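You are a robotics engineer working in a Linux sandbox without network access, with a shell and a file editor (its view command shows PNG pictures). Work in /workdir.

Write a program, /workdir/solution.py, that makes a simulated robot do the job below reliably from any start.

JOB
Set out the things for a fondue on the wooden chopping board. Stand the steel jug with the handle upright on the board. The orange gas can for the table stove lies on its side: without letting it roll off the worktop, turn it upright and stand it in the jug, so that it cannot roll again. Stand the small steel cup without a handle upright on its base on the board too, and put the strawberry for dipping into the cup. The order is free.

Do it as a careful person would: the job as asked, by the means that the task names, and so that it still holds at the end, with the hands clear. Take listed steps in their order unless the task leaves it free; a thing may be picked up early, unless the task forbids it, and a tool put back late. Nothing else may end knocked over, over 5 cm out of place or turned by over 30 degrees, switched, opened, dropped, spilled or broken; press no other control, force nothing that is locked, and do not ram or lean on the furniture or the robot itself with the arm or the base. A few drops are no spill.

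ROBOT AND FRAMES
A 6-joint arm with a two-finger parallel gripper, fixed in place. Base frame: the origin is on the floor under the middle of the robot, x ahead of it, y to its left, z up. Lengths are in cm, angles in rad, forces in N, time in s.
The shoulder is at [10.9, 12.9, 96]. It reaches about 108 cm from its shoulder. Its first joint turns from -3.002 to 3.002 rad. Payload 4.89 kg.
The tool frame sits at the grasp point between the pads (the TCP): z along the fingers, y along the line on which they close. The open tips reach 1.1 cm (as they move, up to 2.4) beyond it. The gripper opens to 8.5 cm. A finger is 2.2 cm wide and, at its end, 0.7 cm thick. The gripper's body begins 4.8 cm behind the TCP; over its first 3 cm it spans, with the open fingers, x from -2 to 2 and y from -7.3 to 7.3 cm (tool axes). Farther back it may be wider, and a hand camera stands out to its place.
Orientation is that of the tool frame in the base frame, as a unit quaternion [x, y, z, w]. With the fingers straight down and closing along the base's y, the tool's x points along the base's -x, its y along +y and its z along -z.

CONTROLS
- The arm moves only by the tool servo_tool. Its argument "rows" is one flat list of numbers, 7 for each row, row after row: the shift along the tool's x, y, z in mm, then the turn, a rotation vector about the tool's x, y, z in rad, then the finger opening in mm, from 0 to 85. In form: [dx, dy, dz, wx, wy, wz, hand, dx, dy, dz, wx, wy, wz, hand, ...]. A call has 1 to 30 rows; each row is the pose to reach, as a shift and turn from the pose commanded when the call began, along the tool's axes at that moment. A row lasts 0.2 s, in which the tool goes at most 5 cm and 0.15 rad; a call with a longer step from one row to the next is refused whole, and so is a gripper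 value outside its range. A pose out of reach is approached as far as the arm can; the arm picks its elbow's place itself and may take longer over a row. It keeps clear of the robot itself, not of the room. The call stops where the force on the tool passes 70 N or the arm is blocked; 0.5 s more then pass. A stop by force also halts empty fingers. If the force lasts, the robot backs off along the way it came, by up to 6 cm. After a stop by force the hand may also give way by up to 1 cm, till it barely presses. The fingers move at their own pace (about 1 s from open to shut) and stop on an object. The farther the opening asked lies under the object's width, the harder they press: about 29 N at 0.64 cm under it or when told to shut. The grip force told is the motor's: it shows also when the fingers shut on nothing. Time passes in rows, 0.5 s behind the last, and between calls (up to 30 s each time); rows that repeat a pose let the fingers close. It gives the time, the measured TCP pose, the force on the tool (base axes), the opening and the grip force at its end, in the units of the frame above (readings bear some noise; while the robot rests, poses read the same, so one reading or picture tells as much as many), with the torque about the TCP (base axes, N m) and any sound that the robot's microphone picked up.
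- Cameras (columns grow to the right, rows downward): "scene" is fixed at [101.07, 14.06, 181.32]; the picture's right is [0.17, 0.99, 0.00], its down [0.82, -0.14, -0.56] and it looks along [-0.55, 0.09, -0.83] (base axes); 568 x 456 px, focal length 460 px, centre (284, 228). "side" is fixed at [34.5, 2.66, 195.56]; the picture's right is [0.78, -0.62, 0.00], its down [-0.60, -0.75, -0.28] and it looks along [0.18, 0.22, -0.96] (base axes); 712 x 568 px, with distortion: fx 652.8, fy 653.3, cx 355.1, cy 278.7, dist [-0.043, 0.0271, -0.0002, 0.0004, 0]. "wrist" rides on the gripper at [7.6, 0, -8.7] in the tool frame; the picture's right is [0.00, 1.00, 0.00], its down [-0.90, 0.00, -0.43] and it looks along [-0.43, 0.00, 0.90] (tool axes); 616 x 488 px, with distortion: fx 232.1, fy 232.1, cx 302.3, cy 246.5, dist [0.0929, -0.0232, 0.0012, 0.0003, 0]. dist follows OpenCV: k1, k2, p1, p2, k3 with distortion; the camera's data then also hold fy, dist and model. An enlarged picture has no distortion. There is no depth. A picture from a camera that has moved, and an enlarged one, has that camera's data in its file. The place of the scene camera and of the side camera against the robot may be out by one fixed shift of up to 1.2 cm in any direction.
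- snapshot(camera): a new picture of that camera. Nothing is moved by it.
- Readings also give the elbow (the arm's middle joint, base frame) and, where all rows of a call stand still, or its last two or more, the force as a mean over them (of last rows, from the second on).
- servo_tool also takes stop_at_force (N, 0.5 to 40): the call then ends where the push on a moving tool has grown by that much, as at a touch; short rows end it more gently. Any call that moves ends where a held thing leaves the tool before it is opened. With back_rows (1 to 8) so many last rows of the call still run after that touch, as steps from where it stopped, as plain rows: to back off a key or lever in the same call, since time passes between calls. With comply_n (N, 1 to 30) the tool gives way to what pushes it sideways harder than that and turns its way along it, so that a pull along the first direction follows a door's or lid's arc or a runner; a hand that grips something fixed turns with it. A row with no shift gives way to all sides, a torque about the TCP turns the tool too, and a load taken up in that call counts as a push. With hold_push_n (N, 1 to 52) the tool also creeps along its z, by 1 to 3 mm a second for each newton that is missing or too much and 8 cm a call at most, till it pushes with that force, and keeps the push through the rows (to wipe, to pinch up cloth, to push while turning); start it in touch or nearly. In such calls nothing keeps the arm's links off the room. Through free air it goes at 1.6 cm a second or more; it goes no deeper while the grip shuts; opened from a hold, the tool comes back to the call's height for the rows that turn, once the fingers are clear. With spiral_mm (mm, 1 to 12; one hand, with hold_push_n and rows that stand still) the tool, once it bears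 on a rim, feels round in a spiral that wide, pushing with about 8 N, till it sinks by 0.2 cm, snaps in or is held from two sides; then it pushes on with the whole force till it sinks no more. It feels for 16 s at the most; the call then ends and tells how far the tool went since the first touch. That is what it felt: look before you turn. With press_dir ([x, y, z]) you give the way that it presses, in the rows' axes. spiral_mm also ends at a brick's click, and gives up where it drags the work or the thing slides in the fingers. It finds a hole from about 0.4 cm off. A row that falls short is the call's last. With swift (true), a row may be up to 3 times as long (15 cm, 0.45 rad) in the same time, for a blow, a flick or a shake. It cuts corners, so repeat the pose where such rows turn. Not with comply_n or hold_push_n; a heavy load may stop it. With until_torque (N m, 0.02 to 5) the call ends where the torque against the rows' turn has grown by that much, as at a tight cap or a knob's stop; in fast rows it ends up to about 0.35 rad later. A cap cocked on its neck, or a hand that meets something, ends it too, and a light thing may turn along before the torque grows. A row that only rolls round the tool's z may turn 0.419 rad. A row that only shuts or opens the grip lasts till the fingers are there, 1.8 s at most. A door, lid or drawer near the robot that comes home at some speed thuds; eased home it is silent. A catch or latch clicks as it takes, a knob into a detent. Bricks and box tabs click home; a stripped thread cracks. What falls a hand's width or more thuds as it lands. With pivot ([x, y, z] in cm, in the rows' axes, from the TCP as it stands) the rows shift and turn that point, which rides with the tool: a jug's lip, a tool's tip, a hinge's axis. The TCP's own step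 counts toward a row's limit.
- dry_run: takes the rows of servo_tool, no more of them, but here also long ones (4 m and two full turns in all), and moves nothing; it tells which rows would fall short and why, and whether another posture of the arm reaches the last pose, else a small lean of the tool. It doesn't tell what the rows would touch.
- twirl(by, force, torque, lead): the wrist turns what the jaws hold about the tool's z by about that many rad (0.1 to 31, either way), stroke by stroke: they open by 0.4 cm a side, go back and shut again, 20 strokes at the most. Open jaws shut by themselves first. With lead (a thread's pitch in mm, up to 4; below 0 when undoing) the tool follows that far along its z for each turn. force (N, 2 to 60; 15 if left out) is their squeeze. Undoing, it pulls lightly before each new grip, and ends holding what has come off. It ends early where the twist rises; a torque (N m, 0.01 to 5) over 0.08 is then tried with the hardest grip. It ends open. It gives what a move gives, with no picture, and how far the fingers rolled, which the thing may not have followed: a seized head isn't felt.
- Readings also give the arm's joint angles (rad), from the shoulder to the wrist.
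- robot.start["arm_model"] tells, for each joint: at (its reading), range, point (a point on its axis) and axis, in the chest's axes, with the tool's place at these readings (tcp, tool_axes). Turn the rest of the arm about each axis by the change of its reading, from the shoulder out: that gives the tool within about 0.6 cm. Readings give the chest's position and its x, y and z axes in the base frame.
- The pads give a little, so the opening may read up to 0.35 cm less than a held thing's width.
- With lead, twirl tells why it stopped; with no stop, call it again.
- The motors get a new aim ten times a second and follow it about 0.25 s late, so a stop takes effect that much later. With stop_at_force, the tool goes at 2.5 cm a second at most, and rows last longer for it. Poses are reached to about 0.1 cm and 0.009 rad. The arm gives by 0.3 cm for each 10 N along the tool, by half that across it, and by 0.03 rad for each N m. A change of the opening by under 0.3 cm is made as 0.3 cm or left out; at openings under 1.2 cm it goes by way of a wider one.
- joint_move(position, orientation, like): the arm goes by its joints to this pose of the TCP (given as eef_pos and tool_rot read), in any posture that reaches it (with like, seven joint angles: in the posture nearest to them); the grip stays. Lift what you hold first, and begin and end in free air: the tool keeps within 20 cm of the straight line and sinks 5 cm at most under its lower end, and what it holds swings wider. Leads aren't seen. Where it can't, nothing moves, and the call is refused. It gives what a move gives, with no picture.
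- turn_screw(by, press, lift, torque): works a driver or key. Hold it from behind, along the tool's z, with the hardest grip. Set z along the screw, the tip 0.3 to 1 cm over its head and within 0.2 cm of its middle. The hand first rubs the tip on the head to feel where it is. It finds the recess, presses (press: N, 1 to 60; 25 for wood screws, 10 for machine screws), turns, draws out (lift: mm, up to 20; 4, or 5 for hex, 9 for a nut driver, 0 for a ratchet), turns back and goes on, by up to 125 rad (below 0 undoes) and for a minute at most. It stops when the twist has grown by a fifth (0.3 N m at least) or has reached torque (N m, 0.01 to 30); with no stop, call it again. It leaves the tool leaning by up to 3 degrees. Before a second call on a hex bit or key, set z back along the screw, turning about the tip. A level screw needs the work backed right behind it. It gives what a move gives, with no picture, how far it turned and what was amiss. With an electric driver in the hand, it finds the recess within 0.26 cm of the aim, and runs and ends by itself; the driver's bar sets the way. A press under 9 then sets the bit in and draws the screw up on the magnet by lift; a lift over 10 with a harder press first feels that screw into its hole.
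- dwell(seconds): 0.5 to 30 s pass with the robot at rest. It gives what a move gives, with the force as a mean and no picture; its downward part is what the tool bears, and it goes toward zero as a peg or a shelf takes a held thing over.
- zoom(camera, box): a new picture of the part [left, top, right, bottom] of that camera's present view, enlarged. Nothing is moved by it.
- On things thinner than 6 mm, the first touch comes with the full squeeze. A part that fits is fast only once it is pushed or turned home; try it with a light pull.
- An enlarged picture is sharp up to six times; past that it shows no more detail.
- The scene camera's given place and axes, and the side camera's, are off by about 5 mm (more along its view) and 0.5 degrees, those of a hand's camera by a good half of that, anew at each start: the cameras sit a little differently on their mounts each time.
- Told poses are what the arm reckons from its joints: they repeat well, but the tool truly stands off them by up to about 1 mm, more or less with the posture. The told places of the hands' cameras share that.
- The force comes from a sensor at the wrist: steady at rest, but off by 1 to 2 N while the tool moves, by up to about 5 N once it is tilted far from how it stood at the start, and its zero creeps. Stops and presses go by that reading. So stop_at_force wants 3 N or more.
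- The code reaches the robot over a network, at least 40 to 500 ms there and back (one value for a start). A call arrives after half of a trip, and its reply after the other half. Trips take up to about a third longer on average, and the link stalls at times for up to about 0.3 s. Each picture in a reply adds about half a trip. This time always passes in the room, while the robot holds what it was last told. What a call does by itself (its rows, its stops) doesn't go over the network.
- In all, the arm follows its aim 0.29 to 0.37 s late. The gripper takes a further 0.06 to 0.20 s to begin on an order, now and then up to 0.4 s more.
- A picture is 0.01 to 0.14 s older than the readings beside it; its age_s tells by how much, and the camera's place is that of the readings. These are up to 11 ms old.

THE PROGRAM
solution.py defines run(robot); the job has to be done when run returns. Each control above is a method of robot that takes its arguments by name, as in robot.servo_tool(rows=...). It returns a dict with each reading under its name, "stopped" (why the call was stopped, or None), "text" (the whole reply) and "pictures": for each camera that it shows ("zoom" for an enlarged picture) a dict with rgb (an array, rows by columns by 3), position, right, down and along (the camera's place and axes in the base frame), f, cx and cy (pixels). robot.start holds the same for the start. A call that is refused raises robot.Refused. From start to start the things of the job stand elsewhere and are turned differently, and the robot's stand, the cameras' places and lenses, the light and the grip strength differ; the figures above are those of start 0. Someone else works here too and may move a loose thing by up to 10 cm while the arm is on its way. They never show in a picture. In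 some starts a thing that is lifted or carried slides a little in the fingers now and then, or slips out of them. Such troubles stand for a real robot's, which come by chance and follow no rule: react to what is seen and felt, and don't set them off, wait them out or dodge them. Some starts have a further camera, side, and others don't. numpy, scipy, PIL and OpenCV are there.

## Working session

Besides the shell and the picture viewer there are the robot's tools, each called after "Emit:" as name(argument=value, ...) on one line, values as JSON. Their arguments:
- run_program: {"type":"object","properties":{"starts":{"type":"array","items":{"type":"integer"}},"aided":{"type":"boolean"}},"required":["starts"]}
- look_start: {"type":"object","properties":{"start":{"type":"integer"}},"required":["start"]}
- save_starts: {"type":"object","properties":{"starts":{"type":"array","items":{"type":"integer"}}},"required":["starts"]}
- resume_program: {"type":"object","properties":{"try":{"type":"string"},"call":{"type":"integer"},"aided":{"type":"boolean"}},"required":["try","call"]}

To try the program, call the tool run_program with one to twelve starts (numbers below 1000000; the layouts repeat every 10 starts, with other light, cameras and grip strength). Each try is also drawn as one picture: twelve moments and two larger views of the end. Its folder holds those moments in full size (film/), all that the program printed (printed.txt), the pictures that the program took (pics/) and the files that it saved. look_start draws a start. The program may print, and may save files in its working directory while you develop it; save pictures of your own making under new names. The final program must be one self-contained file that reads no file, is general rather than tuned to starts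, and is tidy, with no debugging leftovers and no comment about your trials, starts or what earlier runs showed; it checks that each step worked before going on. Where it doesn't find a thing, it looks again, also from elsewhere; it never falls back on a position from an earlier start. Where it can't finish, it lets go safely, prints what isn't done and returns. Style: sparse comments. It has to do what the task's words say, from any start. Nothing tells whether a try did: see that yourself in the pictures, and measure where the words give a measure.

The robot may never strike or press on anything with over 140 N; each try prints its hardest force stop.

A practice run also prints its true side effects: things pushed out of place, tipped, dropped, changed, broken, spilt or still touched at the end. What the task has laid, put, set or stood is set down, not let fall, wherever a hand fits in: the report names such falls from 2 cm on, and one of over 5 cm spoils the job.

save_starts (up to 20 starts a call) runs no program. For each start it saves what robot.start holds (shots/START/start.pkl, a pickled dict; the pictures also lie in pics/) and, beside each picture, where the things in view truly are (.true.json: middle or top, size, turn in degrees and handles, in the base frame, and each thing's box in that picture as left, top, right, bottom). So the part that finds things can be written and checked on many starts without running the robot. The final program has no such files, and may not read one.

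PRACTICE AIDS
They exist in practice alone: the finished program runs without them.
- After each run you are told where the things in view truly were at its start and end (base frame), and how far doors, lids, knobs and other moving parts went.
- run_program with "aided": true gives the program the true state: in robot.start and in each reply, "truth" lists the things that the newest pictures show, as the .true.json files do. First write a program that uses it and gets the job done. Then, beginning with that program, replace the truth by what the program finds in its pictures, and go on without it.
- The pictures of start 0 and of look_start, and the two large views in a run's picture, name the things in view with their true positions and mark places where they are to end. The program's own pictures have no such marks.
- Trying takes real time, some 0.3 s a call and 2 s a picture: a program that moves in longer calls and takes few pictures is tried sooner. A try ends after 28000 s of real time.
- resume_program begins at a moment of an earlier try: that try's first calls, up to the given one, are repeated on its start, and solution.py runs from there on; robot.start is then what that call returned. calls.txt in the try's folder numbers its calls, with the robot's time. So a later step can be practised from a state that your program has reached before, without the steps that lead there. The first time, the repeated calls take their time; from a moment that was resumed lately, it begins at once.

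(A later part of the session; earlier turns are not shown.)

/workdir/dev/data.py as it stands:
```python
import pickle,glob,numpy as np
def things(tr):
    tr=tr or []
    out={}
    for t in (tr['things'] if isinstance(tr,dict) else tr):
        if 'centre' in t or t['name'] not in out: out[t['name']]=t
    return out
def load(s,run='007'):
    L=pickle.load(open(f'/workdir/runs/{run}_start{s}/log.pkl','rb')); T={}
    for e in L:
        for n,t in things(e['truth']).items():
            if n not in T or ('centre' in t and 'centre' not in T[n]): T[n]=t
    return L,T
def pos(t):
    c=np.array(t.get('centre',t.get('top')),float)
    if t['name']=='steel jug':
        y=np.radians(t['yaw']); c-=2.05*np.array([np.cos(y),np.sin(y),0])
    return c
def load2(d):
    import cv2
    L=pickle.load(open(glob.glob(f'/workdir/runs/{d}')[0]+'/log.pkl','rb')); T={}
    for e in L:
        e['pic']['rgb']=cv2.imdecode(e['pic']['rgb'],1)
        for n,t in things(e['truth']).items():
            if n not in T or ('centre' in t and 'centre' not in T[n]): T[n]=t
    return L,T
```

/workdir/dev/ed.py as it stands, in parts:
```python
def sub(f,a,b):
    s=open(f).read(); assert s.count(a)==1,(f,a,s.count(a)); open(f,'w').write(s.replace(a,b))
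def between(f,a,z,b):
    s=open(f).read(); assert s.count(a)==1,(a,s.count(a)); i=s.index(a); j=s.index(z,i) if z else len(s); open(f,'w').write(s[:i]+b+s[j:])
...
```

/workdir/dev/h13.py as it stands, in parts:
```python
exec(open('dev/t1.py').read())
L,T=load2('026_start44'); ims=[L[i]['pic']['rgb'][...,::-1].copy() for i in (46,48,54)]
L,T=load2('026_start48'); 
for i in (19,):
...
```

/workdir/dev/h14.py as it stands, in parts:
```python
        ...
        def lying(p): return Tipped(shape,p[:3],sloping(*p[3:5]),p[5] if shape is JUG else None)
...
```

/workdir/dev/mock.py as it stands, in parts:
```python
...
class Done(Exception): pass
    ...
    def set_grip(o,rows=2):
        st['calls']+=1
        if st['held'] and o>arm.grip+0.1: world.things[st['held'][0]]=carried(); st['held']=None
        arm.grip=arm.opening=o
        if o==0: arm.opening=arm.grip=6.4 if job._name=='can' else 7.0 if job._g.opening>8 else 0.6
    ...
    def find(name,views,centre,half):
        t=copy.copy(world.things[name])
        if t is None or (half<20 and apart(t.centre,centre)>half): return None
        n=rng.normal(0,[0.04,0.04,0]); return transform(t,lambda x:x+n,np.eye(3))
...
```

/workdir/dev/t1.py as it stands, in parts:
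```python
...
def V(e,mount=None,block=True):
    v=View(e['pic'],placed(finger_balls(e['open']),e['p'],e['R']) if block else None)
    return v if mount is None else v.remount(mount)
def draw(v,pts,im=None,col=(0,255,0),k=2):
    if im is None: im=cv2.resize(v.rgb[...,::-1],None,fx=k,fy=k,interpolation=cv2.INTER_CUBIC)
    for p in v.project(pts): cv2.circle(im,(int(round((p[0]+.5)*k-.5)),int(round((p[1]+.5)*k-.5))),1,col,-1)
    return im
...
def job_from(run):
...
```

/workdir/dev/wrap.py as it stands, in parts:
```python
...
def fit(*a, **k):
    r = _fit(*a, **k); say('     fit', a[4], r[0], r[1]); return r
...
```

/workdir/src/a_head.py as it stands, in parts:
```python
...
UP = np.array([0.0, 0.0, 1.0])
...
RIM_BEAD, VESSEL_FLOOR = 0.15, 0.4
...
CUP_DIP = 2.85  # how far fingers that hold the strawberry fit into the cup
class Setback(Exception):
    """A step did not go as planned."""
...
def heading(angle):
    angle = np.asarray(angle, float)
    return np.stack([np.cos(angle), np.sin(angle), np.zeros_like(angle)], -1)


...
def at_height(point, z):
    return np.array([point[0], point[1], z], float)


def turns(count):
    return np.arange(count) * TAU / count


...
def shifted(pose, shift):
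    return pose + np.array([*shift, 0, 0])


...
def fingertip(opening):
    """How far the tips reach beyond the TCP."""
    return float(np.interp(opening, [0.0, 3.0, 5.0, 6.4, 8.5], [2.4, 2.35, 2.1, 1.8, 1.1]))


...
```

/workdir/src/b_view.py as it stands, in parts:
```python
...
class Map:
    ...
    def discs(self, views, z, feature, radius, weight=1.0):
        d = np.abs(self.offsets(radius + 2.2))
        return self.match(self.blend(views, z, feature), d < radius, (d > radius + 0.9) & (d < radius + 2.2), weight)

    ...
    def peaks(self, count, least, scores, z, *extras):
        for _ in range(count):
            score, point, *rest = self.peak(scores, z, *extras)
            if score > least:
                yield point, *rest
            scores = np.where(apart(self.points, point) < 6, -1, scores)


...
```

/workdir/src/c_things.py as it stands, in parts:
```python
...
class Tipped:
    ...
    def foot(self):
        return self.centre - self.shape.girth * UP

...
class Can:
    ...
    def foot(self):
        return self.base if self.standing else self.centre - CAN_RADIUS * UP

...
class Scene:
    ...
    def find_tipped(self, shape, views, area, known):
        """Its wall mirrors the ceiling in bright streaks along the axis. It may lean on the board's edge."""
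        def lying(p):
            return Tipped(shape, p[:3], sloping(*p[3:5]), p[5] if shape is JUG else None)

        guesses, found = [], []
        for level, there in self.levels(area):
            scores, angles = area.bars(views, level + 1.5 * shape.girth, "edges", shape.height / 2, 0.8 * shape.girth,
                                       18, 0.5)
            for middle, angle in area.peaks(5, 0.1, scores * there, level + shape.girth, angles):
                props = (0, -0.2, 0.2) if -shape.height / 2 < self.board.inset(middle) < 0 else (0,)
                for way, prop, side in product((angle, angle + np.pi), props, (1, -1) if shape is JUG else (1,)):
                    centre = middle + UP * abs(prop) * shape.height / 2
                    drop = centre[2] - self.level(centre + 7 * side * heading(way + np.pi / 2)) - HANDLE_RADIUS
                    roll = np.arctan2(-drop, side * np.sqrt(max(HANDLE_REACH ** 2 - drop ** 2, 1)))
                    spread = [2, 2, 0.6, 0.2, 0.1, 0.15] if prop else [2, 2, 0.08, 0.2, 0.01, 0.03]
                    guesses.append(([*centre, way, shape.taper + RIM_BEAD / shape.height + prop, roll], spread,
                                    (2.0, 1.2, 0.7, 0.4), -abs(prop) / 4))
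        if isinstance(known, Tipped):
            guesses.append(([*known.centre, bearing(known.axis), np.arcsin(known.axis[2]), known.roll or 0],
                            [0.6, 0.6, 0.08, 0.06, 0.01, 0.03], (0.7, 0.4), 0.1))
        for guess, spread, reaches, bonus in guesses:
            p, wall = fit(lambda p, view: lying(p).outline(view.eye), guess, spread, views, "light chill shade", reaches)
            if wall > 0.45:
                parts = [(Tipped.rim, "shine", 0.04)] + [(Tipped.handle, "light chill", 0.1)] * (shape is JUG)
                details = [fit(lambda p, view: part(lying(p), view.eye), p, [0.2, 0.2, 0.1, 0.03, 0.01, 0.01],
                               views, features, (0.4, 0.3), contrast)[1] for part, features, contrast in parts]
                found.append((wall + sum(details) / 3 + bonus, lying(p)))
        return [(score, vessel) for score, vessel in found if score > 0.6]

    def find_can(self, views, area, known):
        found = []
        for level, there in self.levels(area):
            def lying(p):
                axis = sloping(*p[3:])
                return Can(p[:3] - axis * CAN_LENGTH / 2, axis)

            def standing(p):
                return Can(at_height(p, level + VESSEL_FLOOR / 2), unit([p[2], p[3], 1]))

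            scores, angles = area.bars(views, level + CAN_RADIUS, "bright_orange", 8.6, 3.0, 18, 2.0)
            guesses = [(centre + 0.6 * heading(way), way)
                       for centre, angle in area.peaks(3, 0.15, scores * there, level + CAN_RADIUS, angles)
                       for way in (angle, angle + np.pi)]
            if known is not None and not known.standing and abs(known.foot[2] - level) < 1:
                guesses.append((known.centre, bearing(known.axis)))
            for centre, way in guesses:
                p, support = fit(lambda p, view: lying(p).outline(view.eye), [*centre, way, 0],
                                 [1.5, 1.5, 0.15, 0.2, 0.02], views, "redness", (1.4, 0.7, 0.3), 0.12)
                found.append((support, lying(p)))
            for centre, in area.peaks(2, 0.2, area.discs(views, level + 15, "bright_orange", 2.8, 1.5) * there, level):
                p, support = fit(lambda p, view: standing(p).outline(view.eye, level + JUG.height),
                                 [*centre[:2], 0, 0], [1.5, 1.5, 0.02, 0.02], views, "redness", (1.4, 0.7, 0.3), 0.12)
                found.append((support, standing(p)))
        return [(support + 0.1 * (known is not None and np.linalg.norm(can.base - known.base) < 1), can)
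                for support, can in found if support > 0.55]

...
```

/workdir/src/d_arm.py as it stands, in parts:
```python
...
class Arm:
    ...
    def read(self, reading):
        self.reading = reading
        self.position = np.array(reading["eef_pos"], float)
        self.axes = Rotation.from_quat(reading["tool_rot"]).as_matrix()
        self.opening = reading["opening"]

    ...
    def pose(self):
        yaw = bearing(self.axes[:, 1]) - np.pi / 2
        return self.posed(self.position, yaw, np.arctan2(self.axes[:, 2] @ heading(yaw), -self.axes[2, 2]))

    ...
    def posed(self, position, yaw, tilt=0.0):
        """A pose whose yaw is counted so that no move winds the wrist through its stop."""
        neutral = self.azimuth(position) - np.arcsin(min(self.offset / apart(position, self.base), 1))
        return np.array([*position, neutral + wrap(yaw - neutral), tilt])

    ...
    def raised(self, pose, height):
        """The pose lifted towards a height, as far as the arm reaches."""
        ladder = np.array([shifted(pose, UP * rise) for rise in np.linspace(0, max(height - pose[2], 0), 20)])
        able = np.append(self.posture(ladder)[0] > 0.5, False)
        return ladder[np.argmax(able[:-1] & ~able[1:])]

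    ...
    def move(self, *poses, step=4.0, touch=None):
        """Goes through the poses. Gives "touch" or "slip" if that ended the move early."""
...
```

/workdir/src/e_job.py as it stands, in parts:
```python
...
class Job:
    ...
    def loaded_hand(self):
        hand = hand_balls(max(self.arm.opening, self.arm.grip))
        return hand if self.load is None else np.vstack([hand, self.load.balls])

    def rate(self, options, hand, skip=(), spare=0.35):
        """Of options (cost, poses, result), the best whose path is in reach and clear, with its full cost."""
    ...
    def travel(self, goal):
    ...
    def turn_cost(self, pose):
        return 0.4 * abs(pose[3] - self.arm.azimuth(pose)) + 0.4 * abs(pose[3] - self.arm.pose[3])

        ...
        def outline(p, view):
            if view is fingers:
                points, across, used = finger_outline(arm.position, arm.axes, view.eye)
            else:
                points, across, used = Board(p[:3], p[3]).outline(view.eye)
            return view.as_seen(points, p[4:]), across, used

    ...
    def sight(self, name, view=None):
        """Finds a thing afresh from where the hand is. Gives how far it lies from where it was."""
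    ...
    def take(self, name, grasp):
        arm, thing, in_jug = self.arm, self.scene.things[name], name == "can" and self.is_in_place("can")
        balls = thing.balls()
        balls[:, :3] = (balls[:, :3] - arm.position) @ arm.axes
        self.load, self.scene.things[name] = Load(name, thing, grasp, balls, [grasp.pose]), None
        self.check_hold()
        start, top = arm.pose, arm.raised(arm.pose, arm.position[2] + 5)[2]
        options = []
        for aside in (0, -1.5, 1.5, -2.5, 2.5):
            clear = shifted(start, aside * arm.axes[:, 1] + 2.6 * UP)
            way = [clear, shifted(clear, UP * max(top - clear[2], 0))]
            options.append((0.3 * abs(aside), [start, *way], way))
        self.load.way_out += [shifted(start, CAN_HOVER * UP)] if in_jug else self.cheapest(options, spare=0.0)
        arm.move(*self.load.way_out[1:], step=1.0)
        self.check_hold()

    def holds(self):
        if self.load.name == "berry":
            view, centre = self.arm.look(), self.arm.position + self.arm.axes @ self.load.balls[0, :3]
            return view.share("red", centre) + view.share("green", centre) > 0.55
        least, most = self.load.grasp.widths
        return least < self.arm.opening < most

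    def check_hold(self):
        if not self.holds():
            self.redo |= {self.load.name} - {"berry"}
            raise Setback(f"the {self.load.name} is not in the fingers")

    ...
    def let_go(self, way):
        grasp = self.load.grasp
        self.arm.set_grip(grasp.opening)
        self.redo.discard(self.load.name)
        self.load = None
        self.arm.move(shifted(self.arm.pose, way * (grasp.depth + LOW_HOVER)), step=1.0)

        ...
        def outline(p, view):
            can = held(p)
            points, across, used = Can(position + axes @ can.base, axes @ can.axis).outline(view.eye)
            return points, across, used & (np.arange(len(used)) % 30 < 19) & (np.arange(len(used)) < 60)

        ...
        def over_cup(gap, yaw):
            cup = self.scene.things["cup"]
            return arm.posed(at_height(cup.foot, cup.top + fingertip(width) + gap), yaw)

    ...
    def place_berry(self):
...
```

```bash
cd /workdir && sed -n 381,702p src/e_job.py
```

```text
        options = []
        for (distance, spot), turn in product(self.spots(), turns(12)):
            pose = self.upright(foot, up, spot, grasp.pose[3] + turn)
            there = Vessel(thing.shape, spot) if righting else thing.moved(spot, turn)
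            cost = 0.4 * distance + self.turn_cost(pose)
            cost += 0 if grasp.final else self.best_grasp(name, [next(self.grasps(there))])[0]
            options.append((cost, [shifted(pose, 8 * UP), shifted(pose, 2.5 * UP)], (pose, there)))
        pose, there = self.cheapest(options)
        self.travel(shifted(pose, 2.5 * UP))
        if name == "berry":
            arm.move(shifted(pose, 0.15 * UP), step=0.3, touch=3)
        else:
            self.lower(pose, 2.8)
        self.let_go(-arm.axes[:, 2] if isinstance(thing, Tipped) else grasp.way)
        self.scene.things[name] = there
        arm.move(arm.raised(arm.pose, arm.position[2] + HIGH_HOVER))
        self.confirm(name)

    def recover(self):
        """Puts back what is still held, and frees the hand."""
        arm, load = self.arm, self.load
        if load is not None and self.holds():
            self.travel(load.way_out[-1])
            arm.move(*load.way_out[-2::-1], step=0.3, touch=4.5)
            self.let_go(load.grasp.way)
        elif load is not None and arm.is_at(load.grasp.pose, 1.0):
            self.let_go(load.grasp.way)
        self.load = None
        arm.move(arm.raised(arm.pose, self.scene.worktop + 24), step=0.5, touch=8)
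        arm.grip = OPEN

    def withdraw(self):
        """Sets down what is held, where it came from or else right here, and lifts the hand."""
        try:
            self.recover()
        except Setback:
            if self.load is not None:
                self.arm.move(shifted(self.arm.pose, UP * (self.scene.worktop + 2 - self.arm.position[2])),
                              step=0.3, touch=4.5)
                self.let_go(-self.arm.axes[:, 2])
            self.recover()

    # ---- the jug and the cup

    def rim_grasps(self, vessel):
        top = at_height(vessel.foot, vessel.top)
        for side in turns(24):
            if vessel.shape is CUP:
                yield 0.0, Grasp(self.arm.posed(top - 0.8 * UP, side), OPEN, CUP_WIDTHS, 0.8 + fingertip(OPEN), UP)
            off_balance = 0.0 if vessel.handle is None else abs(wrap(side - vessel.handle - np.pi))
            point = top + (vessel.shape.rim - 0.07) * heading(side) - RIM_GRIP * UP
            for quarter, tilt in product((-np.pi / 2, np.pi / 2), (0.0, 0.25, 0.5)):
                pose = self.arm.posed(point + 2.4 * tilt * UP, side + quarter, tilt)
                yield 8 + 1.5 * off_balance + 8 * tilt, Grasp(pose, 3.2, WALL_WIDTHS, RIM_GRIP + 2.7, UP)

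    def tipped_grasps(self, vessel):
        """Grasps at the mouth, leaning halfway between how it lies and how it will stand, and ways out of a corner."""
        def along(point, way, tilt):
            for flip in (0, 1):
                pose = self.arm.posed(point, bearing(way) + np.pi * flip, tilt * (-1) ** flip)
                yield pose, -tool_axes(*pose[3:])[:, 2]

        axis, pitch = vessel.axis, np.arcsin(vessel.axis[2])
        if vessel.shape is CUP:
            for lean, depth, rise in product((0.8, 0.6, 1.0, 0.4, 0.0, -0.4), (1.5, 4.0), (0.0, 0.6, 1.2)):
                final = lean > 0 and depth < 2 and rise < 1
                cost = 6 * abs(lean - 0.8 * final) + 10 * rise + 40 * (not final)
                for pose, back in along(vessel.mouth - depth * axis + rise * UP, axis, pitch - lean):
                    yield cost, Grasp(pose, OPEN, CUP_WIDTHS, 5.0, back, final)
            return
        beside = np.sign(np.cos(vessel.roll)) * vessel.left
        for lean, side in product((0.8, 1.0, 0.65), (-1, 1)):
            point = vessel.mouth + side * (JUG.rim - 0.2) * beside + (0.5 + 0.2 * side) * UP + (0.7 - 1.6 * lean) * axis
            for pose, back in along(point, axis, pitch - lean):
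                yield 11 + 10 * abs(lean - 0.85) + 3 * side, Grasp(pose, 3.2, WALL_WIDTHS, 4.5, back)
        root, outward = vessel.strut
        for lean in (0.5, 0.35, 0.7):
            for pose, back in along(root + STRUT_GRIP * outward, outward, -lean):
                yield 40 + 20 * abs(lean - 0.5), Grasp(shifted(pose, 1.7 * back), 3.2, WALL_WIDTHS, 4.0, back, False)

    def place_vessel(self, name):
        grasp = self.home_in(name)
        self.arm.set_grip(0)
        self.take(name, grasp)
        self.set_on_board()

    # ---- the gas can

    def can_grasps(self, can):
        """Grasps near the nozzle, leaning so that the hand ends above the upright can, and ways out of a corner."""
        yaws = turns(24) if can.standing else [bearing(can.axis)]
        leans = {0.55: 0, 0.45: 1, 0.7: 1.2, 0.35: 10}  # and their costs
        for yaw, lean, opening, rise in product(yaws, leans, (OPEN, 7.7, 7.2), (0.0, 0.5)):
            tilt = (np.pi / 2 if can.standing else np.arcsin(can.axis[2])) - lean
            pose = self.arm.posed(can.base + CAN_GRIP * can.axis + rise * UP, yaw, tilt)
            way = -tool_axes(yaw, tilt)[:, 2] if can.standing else UP
            yield leans[lean] + 4 * rise + 8 * (OPEN - opening), Grasp(pose, opening, CAN_WIDTHS, 5.5, way)
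        places = [*product((5, 7, 9, 11), (0, -0.4, 0.4)), *product((1.5, 3), (0, 0.4, 0.8)), (13, -0.4), (14.5, -0.8)]
        for (along, tilt), rise, flip, opening in product(places, (0.3, 0.8, 1.25), (0, 1), (7.7, 7.2)):
            if not can.standing:
                point = can.base + along * can.axis + rise * UP
                pose = self.arm.posed(point, bearing(can.axis) + np.pi * flip, tilt * (-1) ** flip)
                cost = 45 + 2 * abs(along - 8) + 10 * rise + 5 * abs(tilt) + 8 * (OPEN - opening)
                yield cost, Grasp(pose, opening, CAN_WIDTHS, 5.5, UP, final=False)

    def can_in_hand(self, view, believed):
        """The can in the tool frame, as the picture shows it."""
        position, axes = self.arm.position, self.arm.axes

        def held(p):
            axis = np.array([-np.sin(p[0]), p[3], -np.cos(p[0])])
            return Can(p[1] * np.array([axis[2], 0, -axis[0]]) + [0, p[2], 0] - CAN_GRIP * axis, unit(axis))

        def outline(p, view):
            can = held(p)
            points, across, used = Can(position + axes @ can.base, axes @ can.axis).outline(view.eye)
            return points, across, used & (np.arange(len(used)) % 30 < 19) & (np.arange(len(used)) < 60)

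        tilt = np.arctan2(-believed.axis[0], -believed.axis[2])
        fits = [fit(outline, [tilt + lean, 0, 0, 0], [0.3, 1.0, 0.2, 0.02], [view], "redness", (0.8, 0.4, 0.2), 0.1)
                for lean in (0, -0.2, 0.2, -0.4, 0.4, 0.6)]
        p, support = max(fits, key=lambda pair: pair[1])
        if support < 0.5:
            raise Setback("the can does not sit in the fingers as it should")
        return held(p)

    def poses_in_jug(self, held):
        floor = self.scene.things["jug"].foot + VESSEL_FLOOR * UP
        return [self.upright(held.base, held.axis, floor, yaw) for yaw in self.arm.pose[3] + turns(24)]

    def way_into_jug(self, held):
        options = []
        for pose in self.poses_in_jug(held):
            back = shifted(pose, -tool_axes(*pose[3:])[:, 2] * 7)
            turn = abs(pose[3] - self.arm.pose[3])
            options.append((turn + 3 * turn ** 2, [shifted(pose, (CAN_HOVER + 1) * UP), pose, back], pose))
        return self.cheapest(options, hand_balls(OPEN), ["jug"])

    def look_past(self, held):
        """A picture with the can in the hand, and the can as it shows there."""
        arm = self.arm
        view = arm.look(as_balls(held.core(), CAN_RADIUS + 0.5))
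        held = self.can_in_hand(arm.unmasked(view), held)
        self.load.balls = held.balls()
        return view, held

    def seek_jug(self, held):
        """Sights the jug from beside it, where the can in the hand does not hide it."""
        misses = 0
        for _ in range(6):
            options = []
            for pose, aside in product(self.poses_in_jug(held), (-9, 9)):
                above, ahead = shifted(pose, CAN_HOVER * UP), heading(pose[3])
                stand = shifted(above, aside * np.cross(UP, ahead) - (7 + 3 * misses) * ahead)
                cost = 2 * self.turn_cost(stand) + (-1) ** misses * 0.1 * apart(stand, self.arm.position)
                options.append((cost, [above, stand], stand))
            self.travel(self.cheapest(options))
            view, held = self.look_past(held)
            jug = self.scene.things["jug"]
            found = self.scene.find("jug", [view], jug.foot, 13)
            if found is None:
                misses += 1
            elif apart(found.foot, jug.foot) > 0.7:
                jug.foot = found.foot
            elif self.is_in_place("jug"):
                return held
            else:
                break
        raise Setback("the jug is not ready for the can")

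    def place_can(self):
        arm = self.arm
        grasp = self.home_in("can")
        arm.set_grip(0)
        can = self.scene.things["can"]
        held = Can((can.base - arm.position) @ arm.axes, can.axis @ arm.axes)
        self.take("can", grasp)
        if not grasp.final:
            return self.set_on_board()
        held = self.seek_jug(held)
        for _ in range(3):
            inside = self.way_into_jug(held)
            self.travel(shifted(inside, CAN_HOVER * UP))
            before, held = held, self.look_past(held)[1]
            if np.linalg.norm(held.base - before.base) < 0.4:
                break
        self.lower(inside, 2.8)
        self.let_go(-arm.axes[:, 2])
        self.scene.things["can"] = Can(self.scene.things["jug"].foot + VESSEL_FLOOR * UP, UP)
        self.review("jug", "can")

    # ---- the strawberry

    def berry_grasps(self, berry):
        for turn, opening, tilt in product(turns(24), (4.6, 3.8), (0.0, 0.3)):
            yaw = berry.angle + turn
            pose = self.arm.posed(berry.centre - tool_axes(yaw, tilt)[:, 2] * (fingertip(2.8) - 0.55), yaw, tilt)
            askew = berry.askew(yaw)
            if askew < 0.3 or opening > 4:
                cost = 12 * askew ** 2 + 40 * (askew > 0.3) + 10 * tilt + 8 * (4.6 - opening)
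                yield cost, Grasp(pose, opening, None, 2.0, UP, final=askew < 0.5)

    def gauge_berry(self):
        """The strawberry's reach to either side along the closing line, from the TCP."""
        arm, berry = self.arm, self.scene.things["berry"]
        view = arm.look_closely(arm.look(), berry.centre, 4.5)
        red, green = berry_pixels(view, berry.centre)
        if len(red) < 100:
            raise Setback("the berry is out of sight")
        rays = view.rays(np.vstack([red, green])) @ arm.axes
        eye = (view.eye - arm.position) @ arm.axes
        distance = np.linalg.norm(((berry.centre - view.eye) @ arm.axes)[[0, 2]])
        return np.percentile(eye[1] + distance * rays[:, 1] / np.hypot(rays[:, 0], rays[:, 2]), [0.05, 99.95])

    def pinch(self, width):
        """Closes in steps too fine to bruise, each from a wider opening, until the pads touch."""
        for opening in np.arange(width + 0.2, width - 0.3, -0.015):
            self.arm.set_grip(opening + 0.35, 1)
            self.arm.set_grip(opening)
            if self.arm.squeeze() > 0.3:
                return
        self.arm.set_grip(width + 1.2)
        raise Setback("the fingers did not touch the berry")

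    def put_into_cup(self):
        arm, width = self.arm, self.arm.grip

        def over_cup(gap, yaw):
            cup = self.scene.things["cup"]
            return arm.posed(at_height(cup.foot, cup.top + fingertip(width) + gap), yaw)

        options = [(self.turn_cost(over_cup(0, yaw)), [over_cup(5, yaw), over_cup(-CUP_DIP, yaw)], yaw)
                   for yaw in arm.pose[3] + turns(24)]
        yaw, gap = self.rate(options, self.loaded_hand(), ["cup"])[1], 4.5
        if yaw is None:
            self.redo.add("cup")
            raise Setback("the cup stands where the hand does not fit over it")
        for _ in range(7):
            self.travel(over_cup(gap, yaw))
            moved = self.sight("cup")
            if moved is not None and moved < 0.15 and gap < 4.5:
                break
            gap = min(gap + 5, 16) if moved is None else 2.0 if moved < 2 else 4.5
        else:
            raise Setback("the hand did not get over the cup")
        for dip, slack in ((CUP_DIP, 0.32), (2.0, 0.6), (1.7, 0.9)):
            arm.move(over_cup(2.0, yaw))
            arm.move(over_cup(-dip, yaw), step=0.3, touch=3)
            inside = arm.position[2] < over_cup(-1.55, yaw)[2]
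            if inside:
                arm.set_grip(width + slack, 4)
                arm.set_grip(width)
            arm.move(over_cup(4.5, yaw), step=1.0)
            if not self.holds():
                return
            self.confirm("cup")
        raise Setback("the berry did not get into the cup")

    def place_berry(self):
        arm = self.arm
        grasp = self.home_in("berry")
        left, right = self.gauge_berry()
        arm.move(shifted(arm.pose, arm.axes[:, 1] * (left + right) / 2))
        self.pinch(right - left)
        self.take("berry", grasp)
        if not grasp.final:
            return self.set_on_board()
        self.put_into_cup()
        self.load, self.scene.things["berry"] = None, Berry(self.scene.things["cup"].centre)
        arm.grip = OPEN
        self.review("cup", "berry")

    # ---- all of it

    def left_to_do(self):
        return [name for name in self.STEPS if self.scene is None or name in self.redo or not self.is_in_place(name)]

    def next_step(self, tries):
        left = self.left_to_do()
        ready = [name for name in left
                 if self.scene.things[name] is not None and self.HOLDERS.get(name) not in left and tries[name] < 8]
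        return min(ready, key=lambda name: tries[name] // 2, default=None)

    def carry_out(self):
        steps = {"jug": lambda: self.place_vessel("jug"), "can": self.place_can,
                 "cup": lambda: self.place_vessel("cup"), "berry": self.place_berry}
        tries, searches, reviews, unsure = dict.fromkeys(steps, 0), 0, 0, False
        for _ in range(32):
            try:
                if not self.calibrated:
                    self.set_up()
                elif unsure:
                    self.withdraw()
                    self.survey()
                name, unsure = self.next_step(tries), False
                if name is not None:
                    tries[name] += 1
                    steps[name]()
                elif not self.left_to_do() and reviews < 2:
                    reviews += 1
                    self.review(*steps)
                    if not self.left_to_do():
                        return
                elif self.left_to_do() and searches < 3:
                    searches, unsure = searches + 1, True
                else:
                    return
            except (Setback, self.robot.Refused) as trouble:
                print(f"Setback: {trouble}.")
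                unsure = True
        if self.scene is not None:
            self.withdraw()


def run(robot):
    job = Job(robot)
    try:
        job.carry_out()
    except (Setback, robot.Refused) as trouble:
        print(f"Stopping: {trouble}.")
    for name in job.left_to_do():
        print(f"Not done: {Job.STEPS[name]}.")
```

```bash
cd /workdir && cat dev/x9.py dev/ed.py dev/build.sh dev/t1.py; cat dev/wrap.py | head -120
```

```text
_carry = Job.carry_out
def _topple(self, name, sign):
    arm = self.arm
    grasp = self.home_in(name); arm.set_grip(0); self.take(name, grasp)
    opts = []
    for dx, dy, turn in product((-12, -6, 0, 6), (-12, -6, 0), turns(8)):
        p = arm.posed(arm.position + [dx, dy, -4.5 if name == 'jug' else -5], arm.pose[3] + turn, 1.0 * sign)
        opts.append((0.1 * np.hypot(dx, dy) + self.turn_cost(p), [shifted(p, 10 * UP), p], p))
    p = self.cheapest(opts); self.travel(p)
    arm.set_grip(grasp.opening); self.load = None
    arm.move(shifted(arm.pose, -arm.axes[:, 2] * 7), step=1.0)
    self.recover(); self.survey()
def _co(self):
    self.set_up()
    B = {2: (28.2, 38.4), 3: (31.1, 35.9), 4: (33.0, 36.4), 5: (32.4, 37.3), 6: (44.9, 37.1), 7: (40.9, 36.5), 8: (30.0, 33.0), 9: (40.8, 34.7)}
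    lay = [k for k, v in B.items() if apart(np.array(v), self.scene.board.centre) < 0.5]
    lay = lay[0] if lay else 0
    say('SCENARIO', lay)
    try:
        if lay in (2, 6):
            g, sh, n = self.grasps, self.shoves, [0]
            self.place_vessel('jug')
            def grasps(t): return g(t) if n[0] or not isinstance(t, Can) or t is not self.scene.things['can'] or _STATE.get('in') else iter(())
            def shoves(name):
                _STATE['in'] = 1; r = list(sh(name)); _STATE['in'] = 0
                return [(c, x) for c, x in r if (abs(np.sin(x.pose[3] - bearing(x.push))) > 0.5) == (lay == 6)]
            def shove(name, grasp): n[0] += 1; say('SHOVE', grasp); Job.shove(self, name, grasp)
            self.grasps, self.shoves, self.shove = grasps, shoves, shove
        elif lay in (3, 7, 9): _topple(self, 'jug', 1 if lay != 7 else -1)
        elif lay in (4, 8):
            self.place_vessel('jug'); self.place_can(); self.redo.add('can')
        elif lay == 5: _topple(self, 'cup', 1)
    except Setback as e:
        print('scenario setback', e); self.withdraw(); self.survey()
    _carry(self)
Job.carry_out = _co
def sub(f,a,b):
    s=open(f).read(); assert s.count(a)==1,(f,a,s.count(a)); open(f,'w').write(s.replace(a,b))
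def between(f,a,z,b):
    s=open(f).read(); assert s.count(a)==1,(a,s.count(a)); i=s.index(a); j=s.index(z,i) if z else len(s); open(f,'w').write(s[:i]+b+s[j:])
a,b,c,d,e=['/workdir/src/'+n for n in ('a_head.py','b_view.py','c_things.py','d_arm.py','e_job.py')]
#!/bin/bash
cd /workdir; if [ "$1" = final ]; then cat src/*.py > solution.py; else cat src/*.py dev/wrap.py $1 > solution.py; fi; python3 -m py_compile solution.py; wc -l solution.py
import sys,time; sys.path.insert(0,'/workdir/dev')
from data import *; from sheet import sheet
import glob,os
exec(''.join(open(f).read() for f in sorted(glob.glob('/workdir/src/*.py'))))
def V(e,mount=None,block=True):
    v=View(e['pic'],placed(finger_balls(e['open']),e['p'],e['R']) if block else None)
    return v if mount is None else v.remount(mount)
def draw(v,pts,im=None,col=(0,255,0),k=2):
    if im is None: im=cv2.resize(v.rgb[...,::-1],None,fx=k,fy=k,interpolation=cv2.INTER_CUBIC)
    for p in v.project(pts): cv2.circle(im,(int(round((p[0]+.5)*k-.5)),int(round((p[1]+.5)*k-.5))),1,col,-1)
    return im
np.set_printoptions(precision=2,suppress=True,linewidth=200)
Vessel.__repr__ = lambda s: 'V(%s h%s)' % (np.round(s.foot, 2), None if s.votes is None else round(np.degrees(s.handle)))
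def job_from(run):
    import pickle,re
    L,T=load2(run); s=int(run.split('start')[1])
    class R: start=pickle.load(open(f'/workdir/shots/{s%10}/start.pkl','rb'))
    job=Job(R); txt=open(f'/workdir/runs/{run}/log.txt').read()
    m=re.search(r'< calibrate \(Board\(centre=array\(\[(.*?)\]\), angle=np.float64\((.*?)\)',txt)
    job.scene=Scene(Board(np.array([float(x) for x in m[1].split(',')]),float(m[2])))
    job.arm.mount=L[9]['mount']
    job.take_stock([V(L[i],job.arm.mount) for i in range(1,7)])
    return job,L,T


# ======== development harness
import pickle as _pk, time as _tm, traceback as _tb
_LOG = open('log.txt', 'w'); _PICS = []; _STATE = {}; _T0 = _tm.time()
def say(*a):
    print(*[np.round(x, 2).tolist() if isinstance(x, (np.ndarray, float, np.floating)) else x for x in a], file=_LOG); _LOG.flush()
class _Robot:
    def __init__(s, r): s.r = r; s.start = r.start; s.Refused = r.Refused; s.n = 0; s.t0 = _tm.time(); s.last = r.start
    def __getattr__(s, k):
        def call(**kw):
            s.n += 1
            if s.n > 400 or _tm.time() - s.t0 > 1900: raise RuntimeError('watchdog')
            o = getattr(s.r, k)(**kw)
            if 'eef_pos' in o and k != 'dwell' and not o.get('pictures'):
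                say('  #%d' % s.n, k, len(kw.get('rows', [])) // 7, kw.get('stop_at_force', ''), 't', o['time'], o['eef_pos'], 'op', o['opening'], o['gripper_force'], 'F', o.get('mean force', o['wrist_force']), (o['stopped'] or '')[:40], o.get('sound', '') or ('SOUND ' + o['text'][-120:] if 'thud' in o['text'] else ''))
            if o.get('pictures'):
                a = _STATE['job'].arm
                _PICS.append(dict(n=s.n, pic=list(o['pictures'].values())[0], truth=o.get('truth'), p=a.position, R=a.axes, open=a.opening, mount=a.mount.copy(), load=_STATE['job'].load and _STATE['job'].load.name))
                say('  #%d' % s.n, k, 'pic', len(_PICS) - 1)
            return o
        return call
def _trace(cls, name, show=lambda s, r: r):
    f = getattr(cls, name)
    def g(s, *a, **k):
        say('>', name, *[x for x in a if isinstance(x, (str, float, int, np.ndarray))], '[w%d c%d]' % (_tm.time() - _T0, _tm.process_time()))
        try: r = f(s, *a, **k)
        except Setback as e:
            say('<', name, 'SETBACK', e); raise
        say('<', name, show(s, r)); return r
    setattr(cls, name, g)
np.set_printoptions(precision=2, suppress=True, linewidth=250)
_fit = fit
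def fit(*a, **k):
    r = _fit(*a, **k); say('     fit', a[4], r[0], r[1]); return r
for _n in ('travel', 'home_in', 'take', 'holds', 'lower', 'let_go', 'recover', 'can_in_hand', 'gauge_berry', 'pinch', 'way_into_jug', 'seek_jug', 'review', 'set_on_board', 'put_into_cup'): _trace(Job, _n)
_trace(Job, 'best_grasp', lambda s, r: r) if 0 else None
_trace(Job, 'take_stock', lambda s, r: (s.scene.things, [r[0][:2].round(1).tolist() for r in s.scene.clutter[-6:]]))
_trace(Job, 'sight', lambda s, r: (r, s.scene.things[s._nm]))
_sg = Job.sight
def _s(s, name, view=None): s._nm = name; return _sg(s, name, view)
Job.sight = _s
_trace(Job, 'calibrate', lambda s, r: (s.scene.board, s.arm.mount[:3], np.degrees(s.arm.mount[3:])))
_init = Job.__init__
def _i(s, r): _STATE['job'] = s; _init(s, r)
Job.__init__ = _i
_run = run
def run(robot):
    try: _run(_Robot(robot))
    finally:
        for e in _PICS: e['pic'] = dict(e['pic'], rgb=cv2.imencode('.png', e['pic']['rgb'])[1])
        _pk.dump(_PICS, open('log.pkl', 'wb'))
Vessel.__repr__ = lambda s: 'V(%s h%s)' % (np.round(s.foot, 2), None if s.votes is None else round(np.degrees(s.handle)))
```

```bash
cd /workdir && cp -r src src_bak_026 && cat > dev/e27.py <<'EOF'
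exec(open('dev/ed.py').read())
sub(c, '''            for centre, in area.peaks(2, 0.2, area.discs(views, level + 15, "bright_orange", 2.8, 1.5) * there, level):
                p, support''', '''            tops = area.discs(views, level + 15, "bright_orange", 2.8, 1.5) * there
            guesses = [centre for centre, in area.peaks(2, 0.2, tops, level)]
            if known is not None and known.standing and abs(known.foot[2] - level) < 1:
                guesses.append(known.centre)
            for centre in guesses:
                p, support''')
sub(c, '''                    guesses.append(([*centre, way, shape.taper + RIM_BEAD / shape.height + prop, roll], spread,
                                    (2.0, 1.2, 0.7, 0.4), -abs(prop) / 4))''', '''                    guesses.append(([*centre, way, shape.taper + RIM_BEAD / shape.height + prop, roll], spread,
                                    "light chill shade", (2.0, 1.2, 0.7, 0.4), -abs(prop) / 4))''')
sub(c, '''[0.6, 0.6, 0.08, 0.06, 0.01, 0.03], (0.7, 0.4), 0.1))
        for guess, spread, reaches, bonus in guesses:
            p, wall = fit(lambda p, view: lying(p).outline(view.eye), guess, spread, views, "light chill shade", reaches)''',
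'''[0.6, 0.6, 0.08, 0.06, 0.01, 0.03], "light chill", (0.7, 0.4), 0.1))
        for guess, spread, edges, reaches, bonus in guesses:
            p, wall = fit(lambda p, view: lying(p).outline(view.eye), guess, spread, views, edges, reaches)''')
sub(e, '''        arm.move(*self.load.way_out[1:], step=1.0)
        self.check_hold()
''', '''        if arm.move(*self.load.way_out[1:], step=1.0, touch=15) == "touch":
            self.blocked.append(grasp.pose)
            del self.load.way_out[1:]
            raise Setback(f"the {name} is caught on something")
        self.check_hold()
''')
between(e, '    def put_into_cup(self):', '    def place_berry(self):', '''    def over_cup(self, gap, yaw):
        cup = self.scene.things["cup"]
        return self.arm.posed(at_height(cup.foot, cup.top + fingertip(self.arm.grip) + gap), yaw)

    def way_into_cup(self):
        options = [(self.turn_cost(self.over_cup(0, yaw)), [self.over_cup(5, yaw), self.over_cup(-CUP_DIP, yaw)], yaw)
                   for yaw in self.arm.pose[3] + turns(24)]
        yaw = self.rate(options, self.loaded_hand(), ["cup"])[1]
        if yaw is None:
            self.redo.add("cup")
            raise Setback("the cup stands where the hand does not fit over it")
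        return yaw

    def seek_cup(self):
        """Centres the hand over the cup and gives the yaw at which it fits in."""
        yaw, gap, misses = self.way_into_cup(), 4.5, 0
        for _ in range(8):
            goal = self.over_cup(gap, yaw)
            if misses:
                goal = shifted(goal, (0, 7, -7)[misses % 3] * heading(yaw))
                goal = self.arm.raised(goal, goal[2] + 10)
            self.travel(goal)
            moved = self.sight("cup")
            if moved is None:
                gap, misses = 4.5, misses + 1
            elif moved >= 2:
                yaw, gap, misses = self.way_into_cup(), 4.5, 0
            elif moved < 0.15 and gap < 4.5:
                return yaw
            else:
                gap, misses = 2.0, 0
        raise Setback("the hand did not get over the cup")

    def put_into_cup(self):
        arm, width = self.arm, self.arm.grip
        for dip, slack in ((CUP_DIP, 0.32), (2.0, 0.6), (1.7, 0.9)):
            yaw = self.seek_cup()
            arm.move(self.over_cup(2.0, yaw))
            arm.move(self.over_cup(-dip, yaw), step=0.3, touch=3)
            if arm.position[2] < self.over_cup(-1.55, yaw)[2]:
                arm.set_grip(width + slack, 4)
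                arm.set_grip(width)
            arm.move(self.over_cup(4.5, yaw), step=1.0)
            if not self.holds():
                return
        raise Setback("the berry did not get into the cup")

''')
EOF
python3 dev/e27.py && cat > dev/h15.py <<'EOF'
exec(open('dev/t1.py').read())
for run,idx in (('026_start48',19),):
    job,L,T=job_from(run)
    job.scene.things['can']=Can(np.array([30.73,39.49,93.04]),UP)
    for i in range(idx-3,min(idx+4,len(L))):
        v=V(L[i],job.arm.mount)
        print(i, L[i]['p'], job.scene.find('can',[v],job.scene.things['can'].centre,13))
EOF
export OMP_NUM_THREADS=1 OPENBLAS_NUM_THREADS=1; python3 dev/h15.py; grep -v "fit " runs/026_start48/log.txt | sed -n '/review/,$p' | head -70
```

```text
16 [ 35.02  49.66 121.8 ] Can(base=array([49.69, 18.8 , 90.54]), axis=array([-0.,  0.,  1.]))
17 [ 30.7   39.12 121.84] None
18 [ 31.63  40.58 124.33] Can(base=array([30.72, 39.5 , 93.04]), axis=array([ 0., -0.,  1.]))
19 [ 30.76  33.44 117.23] Can(base=array([30.38, 40.35, 93.04]), axis=array([-0.,  0.,  1.]))
20 [ 26.84  45.48 134.87] Can(base=array([30.78, 39.4 , 93.04]), axis=array([-0., -0.,  1.]))
21 [ 45.18  31.12 134.87] Can(base=array([30.61, 39.55, 93.04]), axis=array([ 0., -0.,  1.]))
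22 [ 55.04   9.92 134.92] Can(base=array([27.81, 45.74, 96.06]), axis=array([-0.39,  0.92, -0.  ]))
> review jug can [w302 c12]
> travel [31.59, 40.62, 124.34, 1.01, 0.0] [w302 c12]
  #60 servo_tool 22  t 128.1 [31.63, 40.58, 124.33] op 8.52 0.0 F [-0.3, 0.8, 0.1]  
< travel None
  #61 snapshot pic 18
> sight jug [w314 c12]
< sight (0.9084278884985846, V([30.58 40.05 92.88] h348))
> sight can [w314 c12]
< sight (0.40067241836508355, Can(base=array([30.73, 39.49, 93.04]), axis=array([0., 0., 1.])))
< review None
> home_in can [w315 c12]
> travel [30.74, 33.52, 117.2, 1.57, 1.02] [w315 c12]
  #62 servo_tool 14  t 132.8 [30.76, 33.44, 117.23] op 8.52 0.1 F [-1.5, 1.8, 1.4]  
< travel None
> sight can [w323 c12]
  #63 snapshot pic 19
< sight (None, Can(base=array([30.73, 39.49, 93.04]), axis=array([0., 0., 1.])))
< home_in SETBACK the can is out of sight
> recover [w327 c13]
  #64 servo_tool 2 8 t 134.6 [30.75, 33.44, 117.23] op 8.52 0.1 F [-1.3, 1.9, 1.2]  
< recover None
> travel [26.79, 45.48, 134.84, 1.14, 0.0] [w330 c13]
  #65 servo_tool 14  t 138.3 [26.84, 45.48, 134.87] op 8.52 0.0 F [0.0, 0.7, 0.2]  
< travel None
  #66 snapshot pic 20
> travel [45.17, 31.09, 134.84, 0.67, 0.0] [w339 c13]
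  #67 servo_tool 7  t 140.9 [45.2, 31.11, 134.65] op 8.52 0.1 F [-0.1, 0.6, 0.5]  
  #68 servo_tool 2  t 142.2 [45.18, 31.12, 134.87] op 8.52 0.1 F [0.3, 0.3, 0.3]  
< travel None
  #69 snapshot pic 21
> travel [55.01, 9.93, 134.84, 0.2, 0.0] [w348 c13]
  #70 servo_tool 7  t 144.9 [55.04, 9.92, 134.92] op 8.52 0.0 F [0.0, 0.9, 0.7]  
< travel None
  #71 snapshot pic 22
> travel [74.61, 13.91, 134.84, 0.2, 0.25] [w354 c13]
  #72 servo_tool 7  t 147.5 [74.63, 13.94, 134.83] op 8.52 0.0 F [-0.1, 1.3, 0.0]  
< travel None
  #73 snapshot pic 23
> travel [60.83, 43.53, 134.84, 0.67, 0.25] [w360 c13]
  #74 servo_tool 11  t 151.0 [60.81, 43.54, 134.93] op 8.52 0.0 F [0.6, 0.9, 0.3]  
< travel None
  #75 snapshot pic 24
> travel [35.1, 63.67, 134.84, 1.14, 0.25] [w367 c13]
  #76 servo_tool 11  t 154.5 [35.06, 63.59, 134.92] op 8.52 0.0 F [-0.3, 0.9, -0.1]  
< travel None
  #77 snapshot pic 25
> take_stock [w375 c13]
< take_stock ({'jug': V([30.65 39.93 92.9 ] h348), 'can': Can(base=array([30.67, 39.43, 93.04]), axis=array([0., 0., 1.])), 'cup': V([67.25 13.71 90.36] hNone), 'berry': Berry(centre=array([53.16, -5.04, 91.74]), angle=np.float64(-0.7377280664978524))}, [[45.4, 68.1], [80.6, 29.8], [58.4, 49.8], [58.4, 49.8], [68.9, 47.6], [68.9, 47.6]])
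> home_in can [w379 c17]
> travel [30.68, 33.47, 117.2, 1.57, 1.02] [w380 c18]
  #78 servo_tool 11  t 162.7 [30.74, 33.5, 117.15] op 8.52 0.0 F [-1.7, 2.5, 0.5]  
< travel None
> sight can [w392 c18]
  #79 snapshot pic 26
< sight (12.937293258319675, Can(base=array([13.97, 33.64, 96.02]), axis=array([ 0.6,  0.8, -0. ])))
> travel [19.34, 40.86, 109.8, 0.93, 0.0] [w396 c18]
  #80 servo_tool 13  t 166.9 [19.33, 40.79, 109.81] op 8.52 0.0 F [0.0, 1.1, 0.2]  
< travel None
> sight can [w403 c18]
  #81 snapshot pic 27
< sight (None, Can(base=array([13.97, 33.64, 96.02]), axis=array([ 0.6,  0.8, -0. ])))
< home_in SETBACK the can is out of sight
> recover [w405 c18]
  #82 servo_tool 11 8 t 170.5 [19.39, 40.84, 114.34] op 8.52 0.1 F [0.5, 0.8, 0.2]  
< recover None
> travel [33.06, 37.21, 134.84, 0.94, 0.0] [w410 c18]
  #83 servo_tool 9  t 173.2 [32.99, 37.1, 134.83] op 8.52 0.0 F [-0.3, 0.5, -0.5]  
< travel None
  #84 snapshot pic 28
> travel [47.0, 20.88, 134.84, 0.47, 0.0] [w417 c18]
```

```bash
cd /workdir && for f in runs/02[456]_start*/log.txt; do grep -v "fit " $f | grep -B1 "^> take " | grep -v "^--" | paste - - | awk '{print}' | sed -e 's/.*op /op /' -e 's/\[w.*//' ; done | grep -E "jug|can|cup" | awk -F'F ' '{print $2}' | sort -t, -k3 -n | awk 'NR<=8{print} {a[NR]=$0} END{for(i=NR-14;i<=NR;i++)print a[i]; print NR}'
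```

```text
[-2.68, -0.02, -0.69]  	> take cup 
[-0.72, -1.33, -0.24]  	> take can 
[1.66, -1.02, -0.07]  	> take jug 
[1.67, -0.36, 0.0]  	> take can 
[0.08, -0.65, 0.08]  	> take cup 
[-0.83, -1.25, 0.16]  	> take can 
[0.12, -0.26, 0.16]  	> take cup 
[-0.84, 0.06, 0.2]  	> take can 
[0.05, 0.83, 2.4]  	> take jug 
[0.69, -0.74, 2.45]  	> take jug 
[-0.12, 0.39, 2.57]  	> take jug 
[0.58, -0.77, 2.58]  	> take jug 
[-1.14, -0.09, 2.61]  	> take jug 
[0.61, 0.4, 2.61]  	> take jug 
[-0.2, -0.79, 2.67]  	> take jug 
[0.65, 0.4, 2.68]  	> take jug 
[0.94, -0.46, 2.81]  	> take jug 
[-0.42, -0.43, 2.83]  	> take can 
[-0.36, 0.99, 2.85]  	> take jug 
[-0.38, 0.43, 2.92]  	> take jug 
[-0.8, 0.58, 3.11]  	> take jug 
[-0.28, -0.42, 3.93]  	> take jug 
[-0.44, -0.66, 3.97]  	> take jug 
68
```

```bash
cd /workdir && cat > dev/e28.py <<'EOF'
exec(open('dev/ed.py').read())
sub(e, '''step=1.0, touch=15) == "touch":
            self.blocked.append(grasp.pose)
            del self.load.way_out[1:]
''', '''step=1.0, touch=20) == "touch":
            self.blocked.append(grasp.pose)
            arm.move(start, step=0.5, touch=20)
            self.let_go(grasp.way)
''')
EOF
python3 dev/e28.py; cat > dev/h15.py <<'EOF'
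exec(open('dev/t1.py').read())
for run,idx in (('026_start48',(19,26)),('026_start44',None)):
    job,L,T=job_from(run)
    import re
    txt=open(f'runs/{run}/log.txt').read()
    m=re.search(r'< sight \(.*Can\(base=array\(\[(.*?)\]\), axis=array\(\[ ?-?0\.,', txt)
    base=np.array([float(x) for x in m[1].split(',')]); print(run, base)
    job.scene.things['can']=Can(base,UP)
    for i in idx or [i for i in range(15,len(L)) if abs(L[i]['p'][2]-117.2)<1.5]:
        v=V(L[i],job.arm.mount)
        print(i, L[i]['p'], job.scene.find('can',[v],job.scene.things['can'].centre,13))
EOF
export OMP_NUM_THREADS=1 OPENBLAS_NUM_THREADS=1; python3 dev/h15.py; python3 dev/mock.py 0 100 0.4 | tail -15
```

```text
026_start48 [30.73 39.49 93.04]
19 [ 30.76  33.44 117.23] Can(base=array([30.38, 40.35, 93.04]), axis=array([-0.,  0.,  1.]))
26 [ 30.74  33.5  117.15] Can(base=array([30.58, 41.11, 93.04]), axis=array([0., 0., 1.]))
026_start44 [34.5  42.87 93.15]
18 [ 33.02  37.06 117.36] Can(base=array([34.74, 43.79, 93.15]), axis=array([0., 0., 1.]))
26 [ 32.99  37.08 117.37] Can(base=array([34.74, 43.86, 93.15]), axis=array([0., 0., 1.]))
82 [ 32.89  37.09 117.23] Can(base=array([34.78, 43.93, 93.15]), axis=array([0., 0., 1.]))
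90 [ 32.84  37.12 117.34] Can(base=array([34.77, 43.92, 93.15]), axis=array([0., 0., 1.]))
98 [ 32.93  37.16 117.27] Can(base=array([34.92, 44.38, 93.15]), axis=array([-0., -0.,  1.]))
106 [ 32.99  37.09 117.25] Can(base=array([34.74, 43.85, 93.15]), axis=array([0., 0., 1.]))
114 [ 32.99  37.04 117.39] Can(base=array([34.74, 43.87, 93.15]), axis=array([0., 0., 1.]))
122 [ 32.9   37.11 117.34] Can(base=array([34.75, 43.87, 93.15]), axis=array([0., 0., 1.]))
0 False 144 9s jug; can(move); can; cup; berry; slip berry -> [43. 30. 95.]; no room to grasp the berry@place_berry/home_in/home_in x7
20 True 97 10s jug x2; slip jug -> [59. 31. 98.]; shove jug [-3.5 -1.7 -0. ]@; can(move); can; cup; berry
67 True 99 22s jug; can(move); slip can -> [47. 59. 94.]; shove can [ 3.1 -2.4  0. ]@; can; cup; berry x2; slip berry -> [58. 27. 94.]
76 False 149 29s jug; can; slip can -> [67. 56. 94.]; no room to grasp the can@place_can/home_in/home_in x7; cup x2; slip cup -> [75. 13. 94.]; berry
81 True 126 17s jug x3; slip jug -> [49. 28. 97.]; slip jug -> [43. 28. 97.]; cup; berry x2; slip berry -> [80.  8. 92.]; jug(move); shove can [ 3.  -2.4  0. ]@; can
87 False 118 5s jug; slip jug -> [86. 13. 95.]; no room to grasp the jug@place_vessel/home_in/home_in x7; cup; berry
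88 True 173 35s jug; shove can [ 2.9 -2.6  0. ]@; can x3; slip can -> [44. 53. 94.]; can(move) x3; cup; berry x2; slip berry -> [39. 18. 94.]; berry(move); slip can -> [38. 24. 96.]
ok 97 of 100
```

```bash
cd /workdir && cat > dev/h16.py <<'EOF'
exec(open('dev/t1.py').read())
ims=[]
for run,idx in (('026_start48',(19,26)),('026_start44',(18,98))):
    job,L,T=job_from(run)
    for i in idx:
        print([ (t.get('name'), t.get('middle'), t.get('top')) for t in (L[i]['truth'] or []) if 'can' in str(t.get('name')) or 'jug' in str(t.get('name'))])
    import re
    txt=open(f'runs/{run}/log.txt').read()
    m=re.search(r'< sight \(.*Can\(base=array\(\[(.*?)\]\), axis=array\(\[ ?-?0\.,', txt)
    base=np.array([float(x) for x in m[1].split(',')])
    job.scene.things['can']=Can(base,UP)
    for i in idx:
        v=V(L[i],job.arm.mount)
        f=job.scene.find('can',[v],job.scene.things['can'].centre,13)
        p,a,u=Can(base,UP).outline(v.eye,base[2]+11.8); im=draw(v,p[u],k=1)
        p,a,u=f.outline(v.eye,base[2]+11.8); im=draw(v,p[u],im,(255,0,0),k=1)
        ims.append(im)
cv2.imwrite('v/h16.png',np.vstack([np.hstack(ims[:2]),np.hstack(ims[2:])]))
EOF
export OMP_NUM_THREADS=1 OPENBLAS_NUM_THREADS=1; python3 dev/h16.py
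```

```text
[('steel jug', None, None), ('jug', None, [30.6, 39.8, 93.4])]
[('steel jug', None, None), ('jug', None, [30.6, 39.8, 93.4])]
[('steel jug', None, None), ('jug', None, [34.3, 42.6, 93.4])]
[('steel jug', None, None), ('jug', None, [34.3, 42.6, 93.4])]
```

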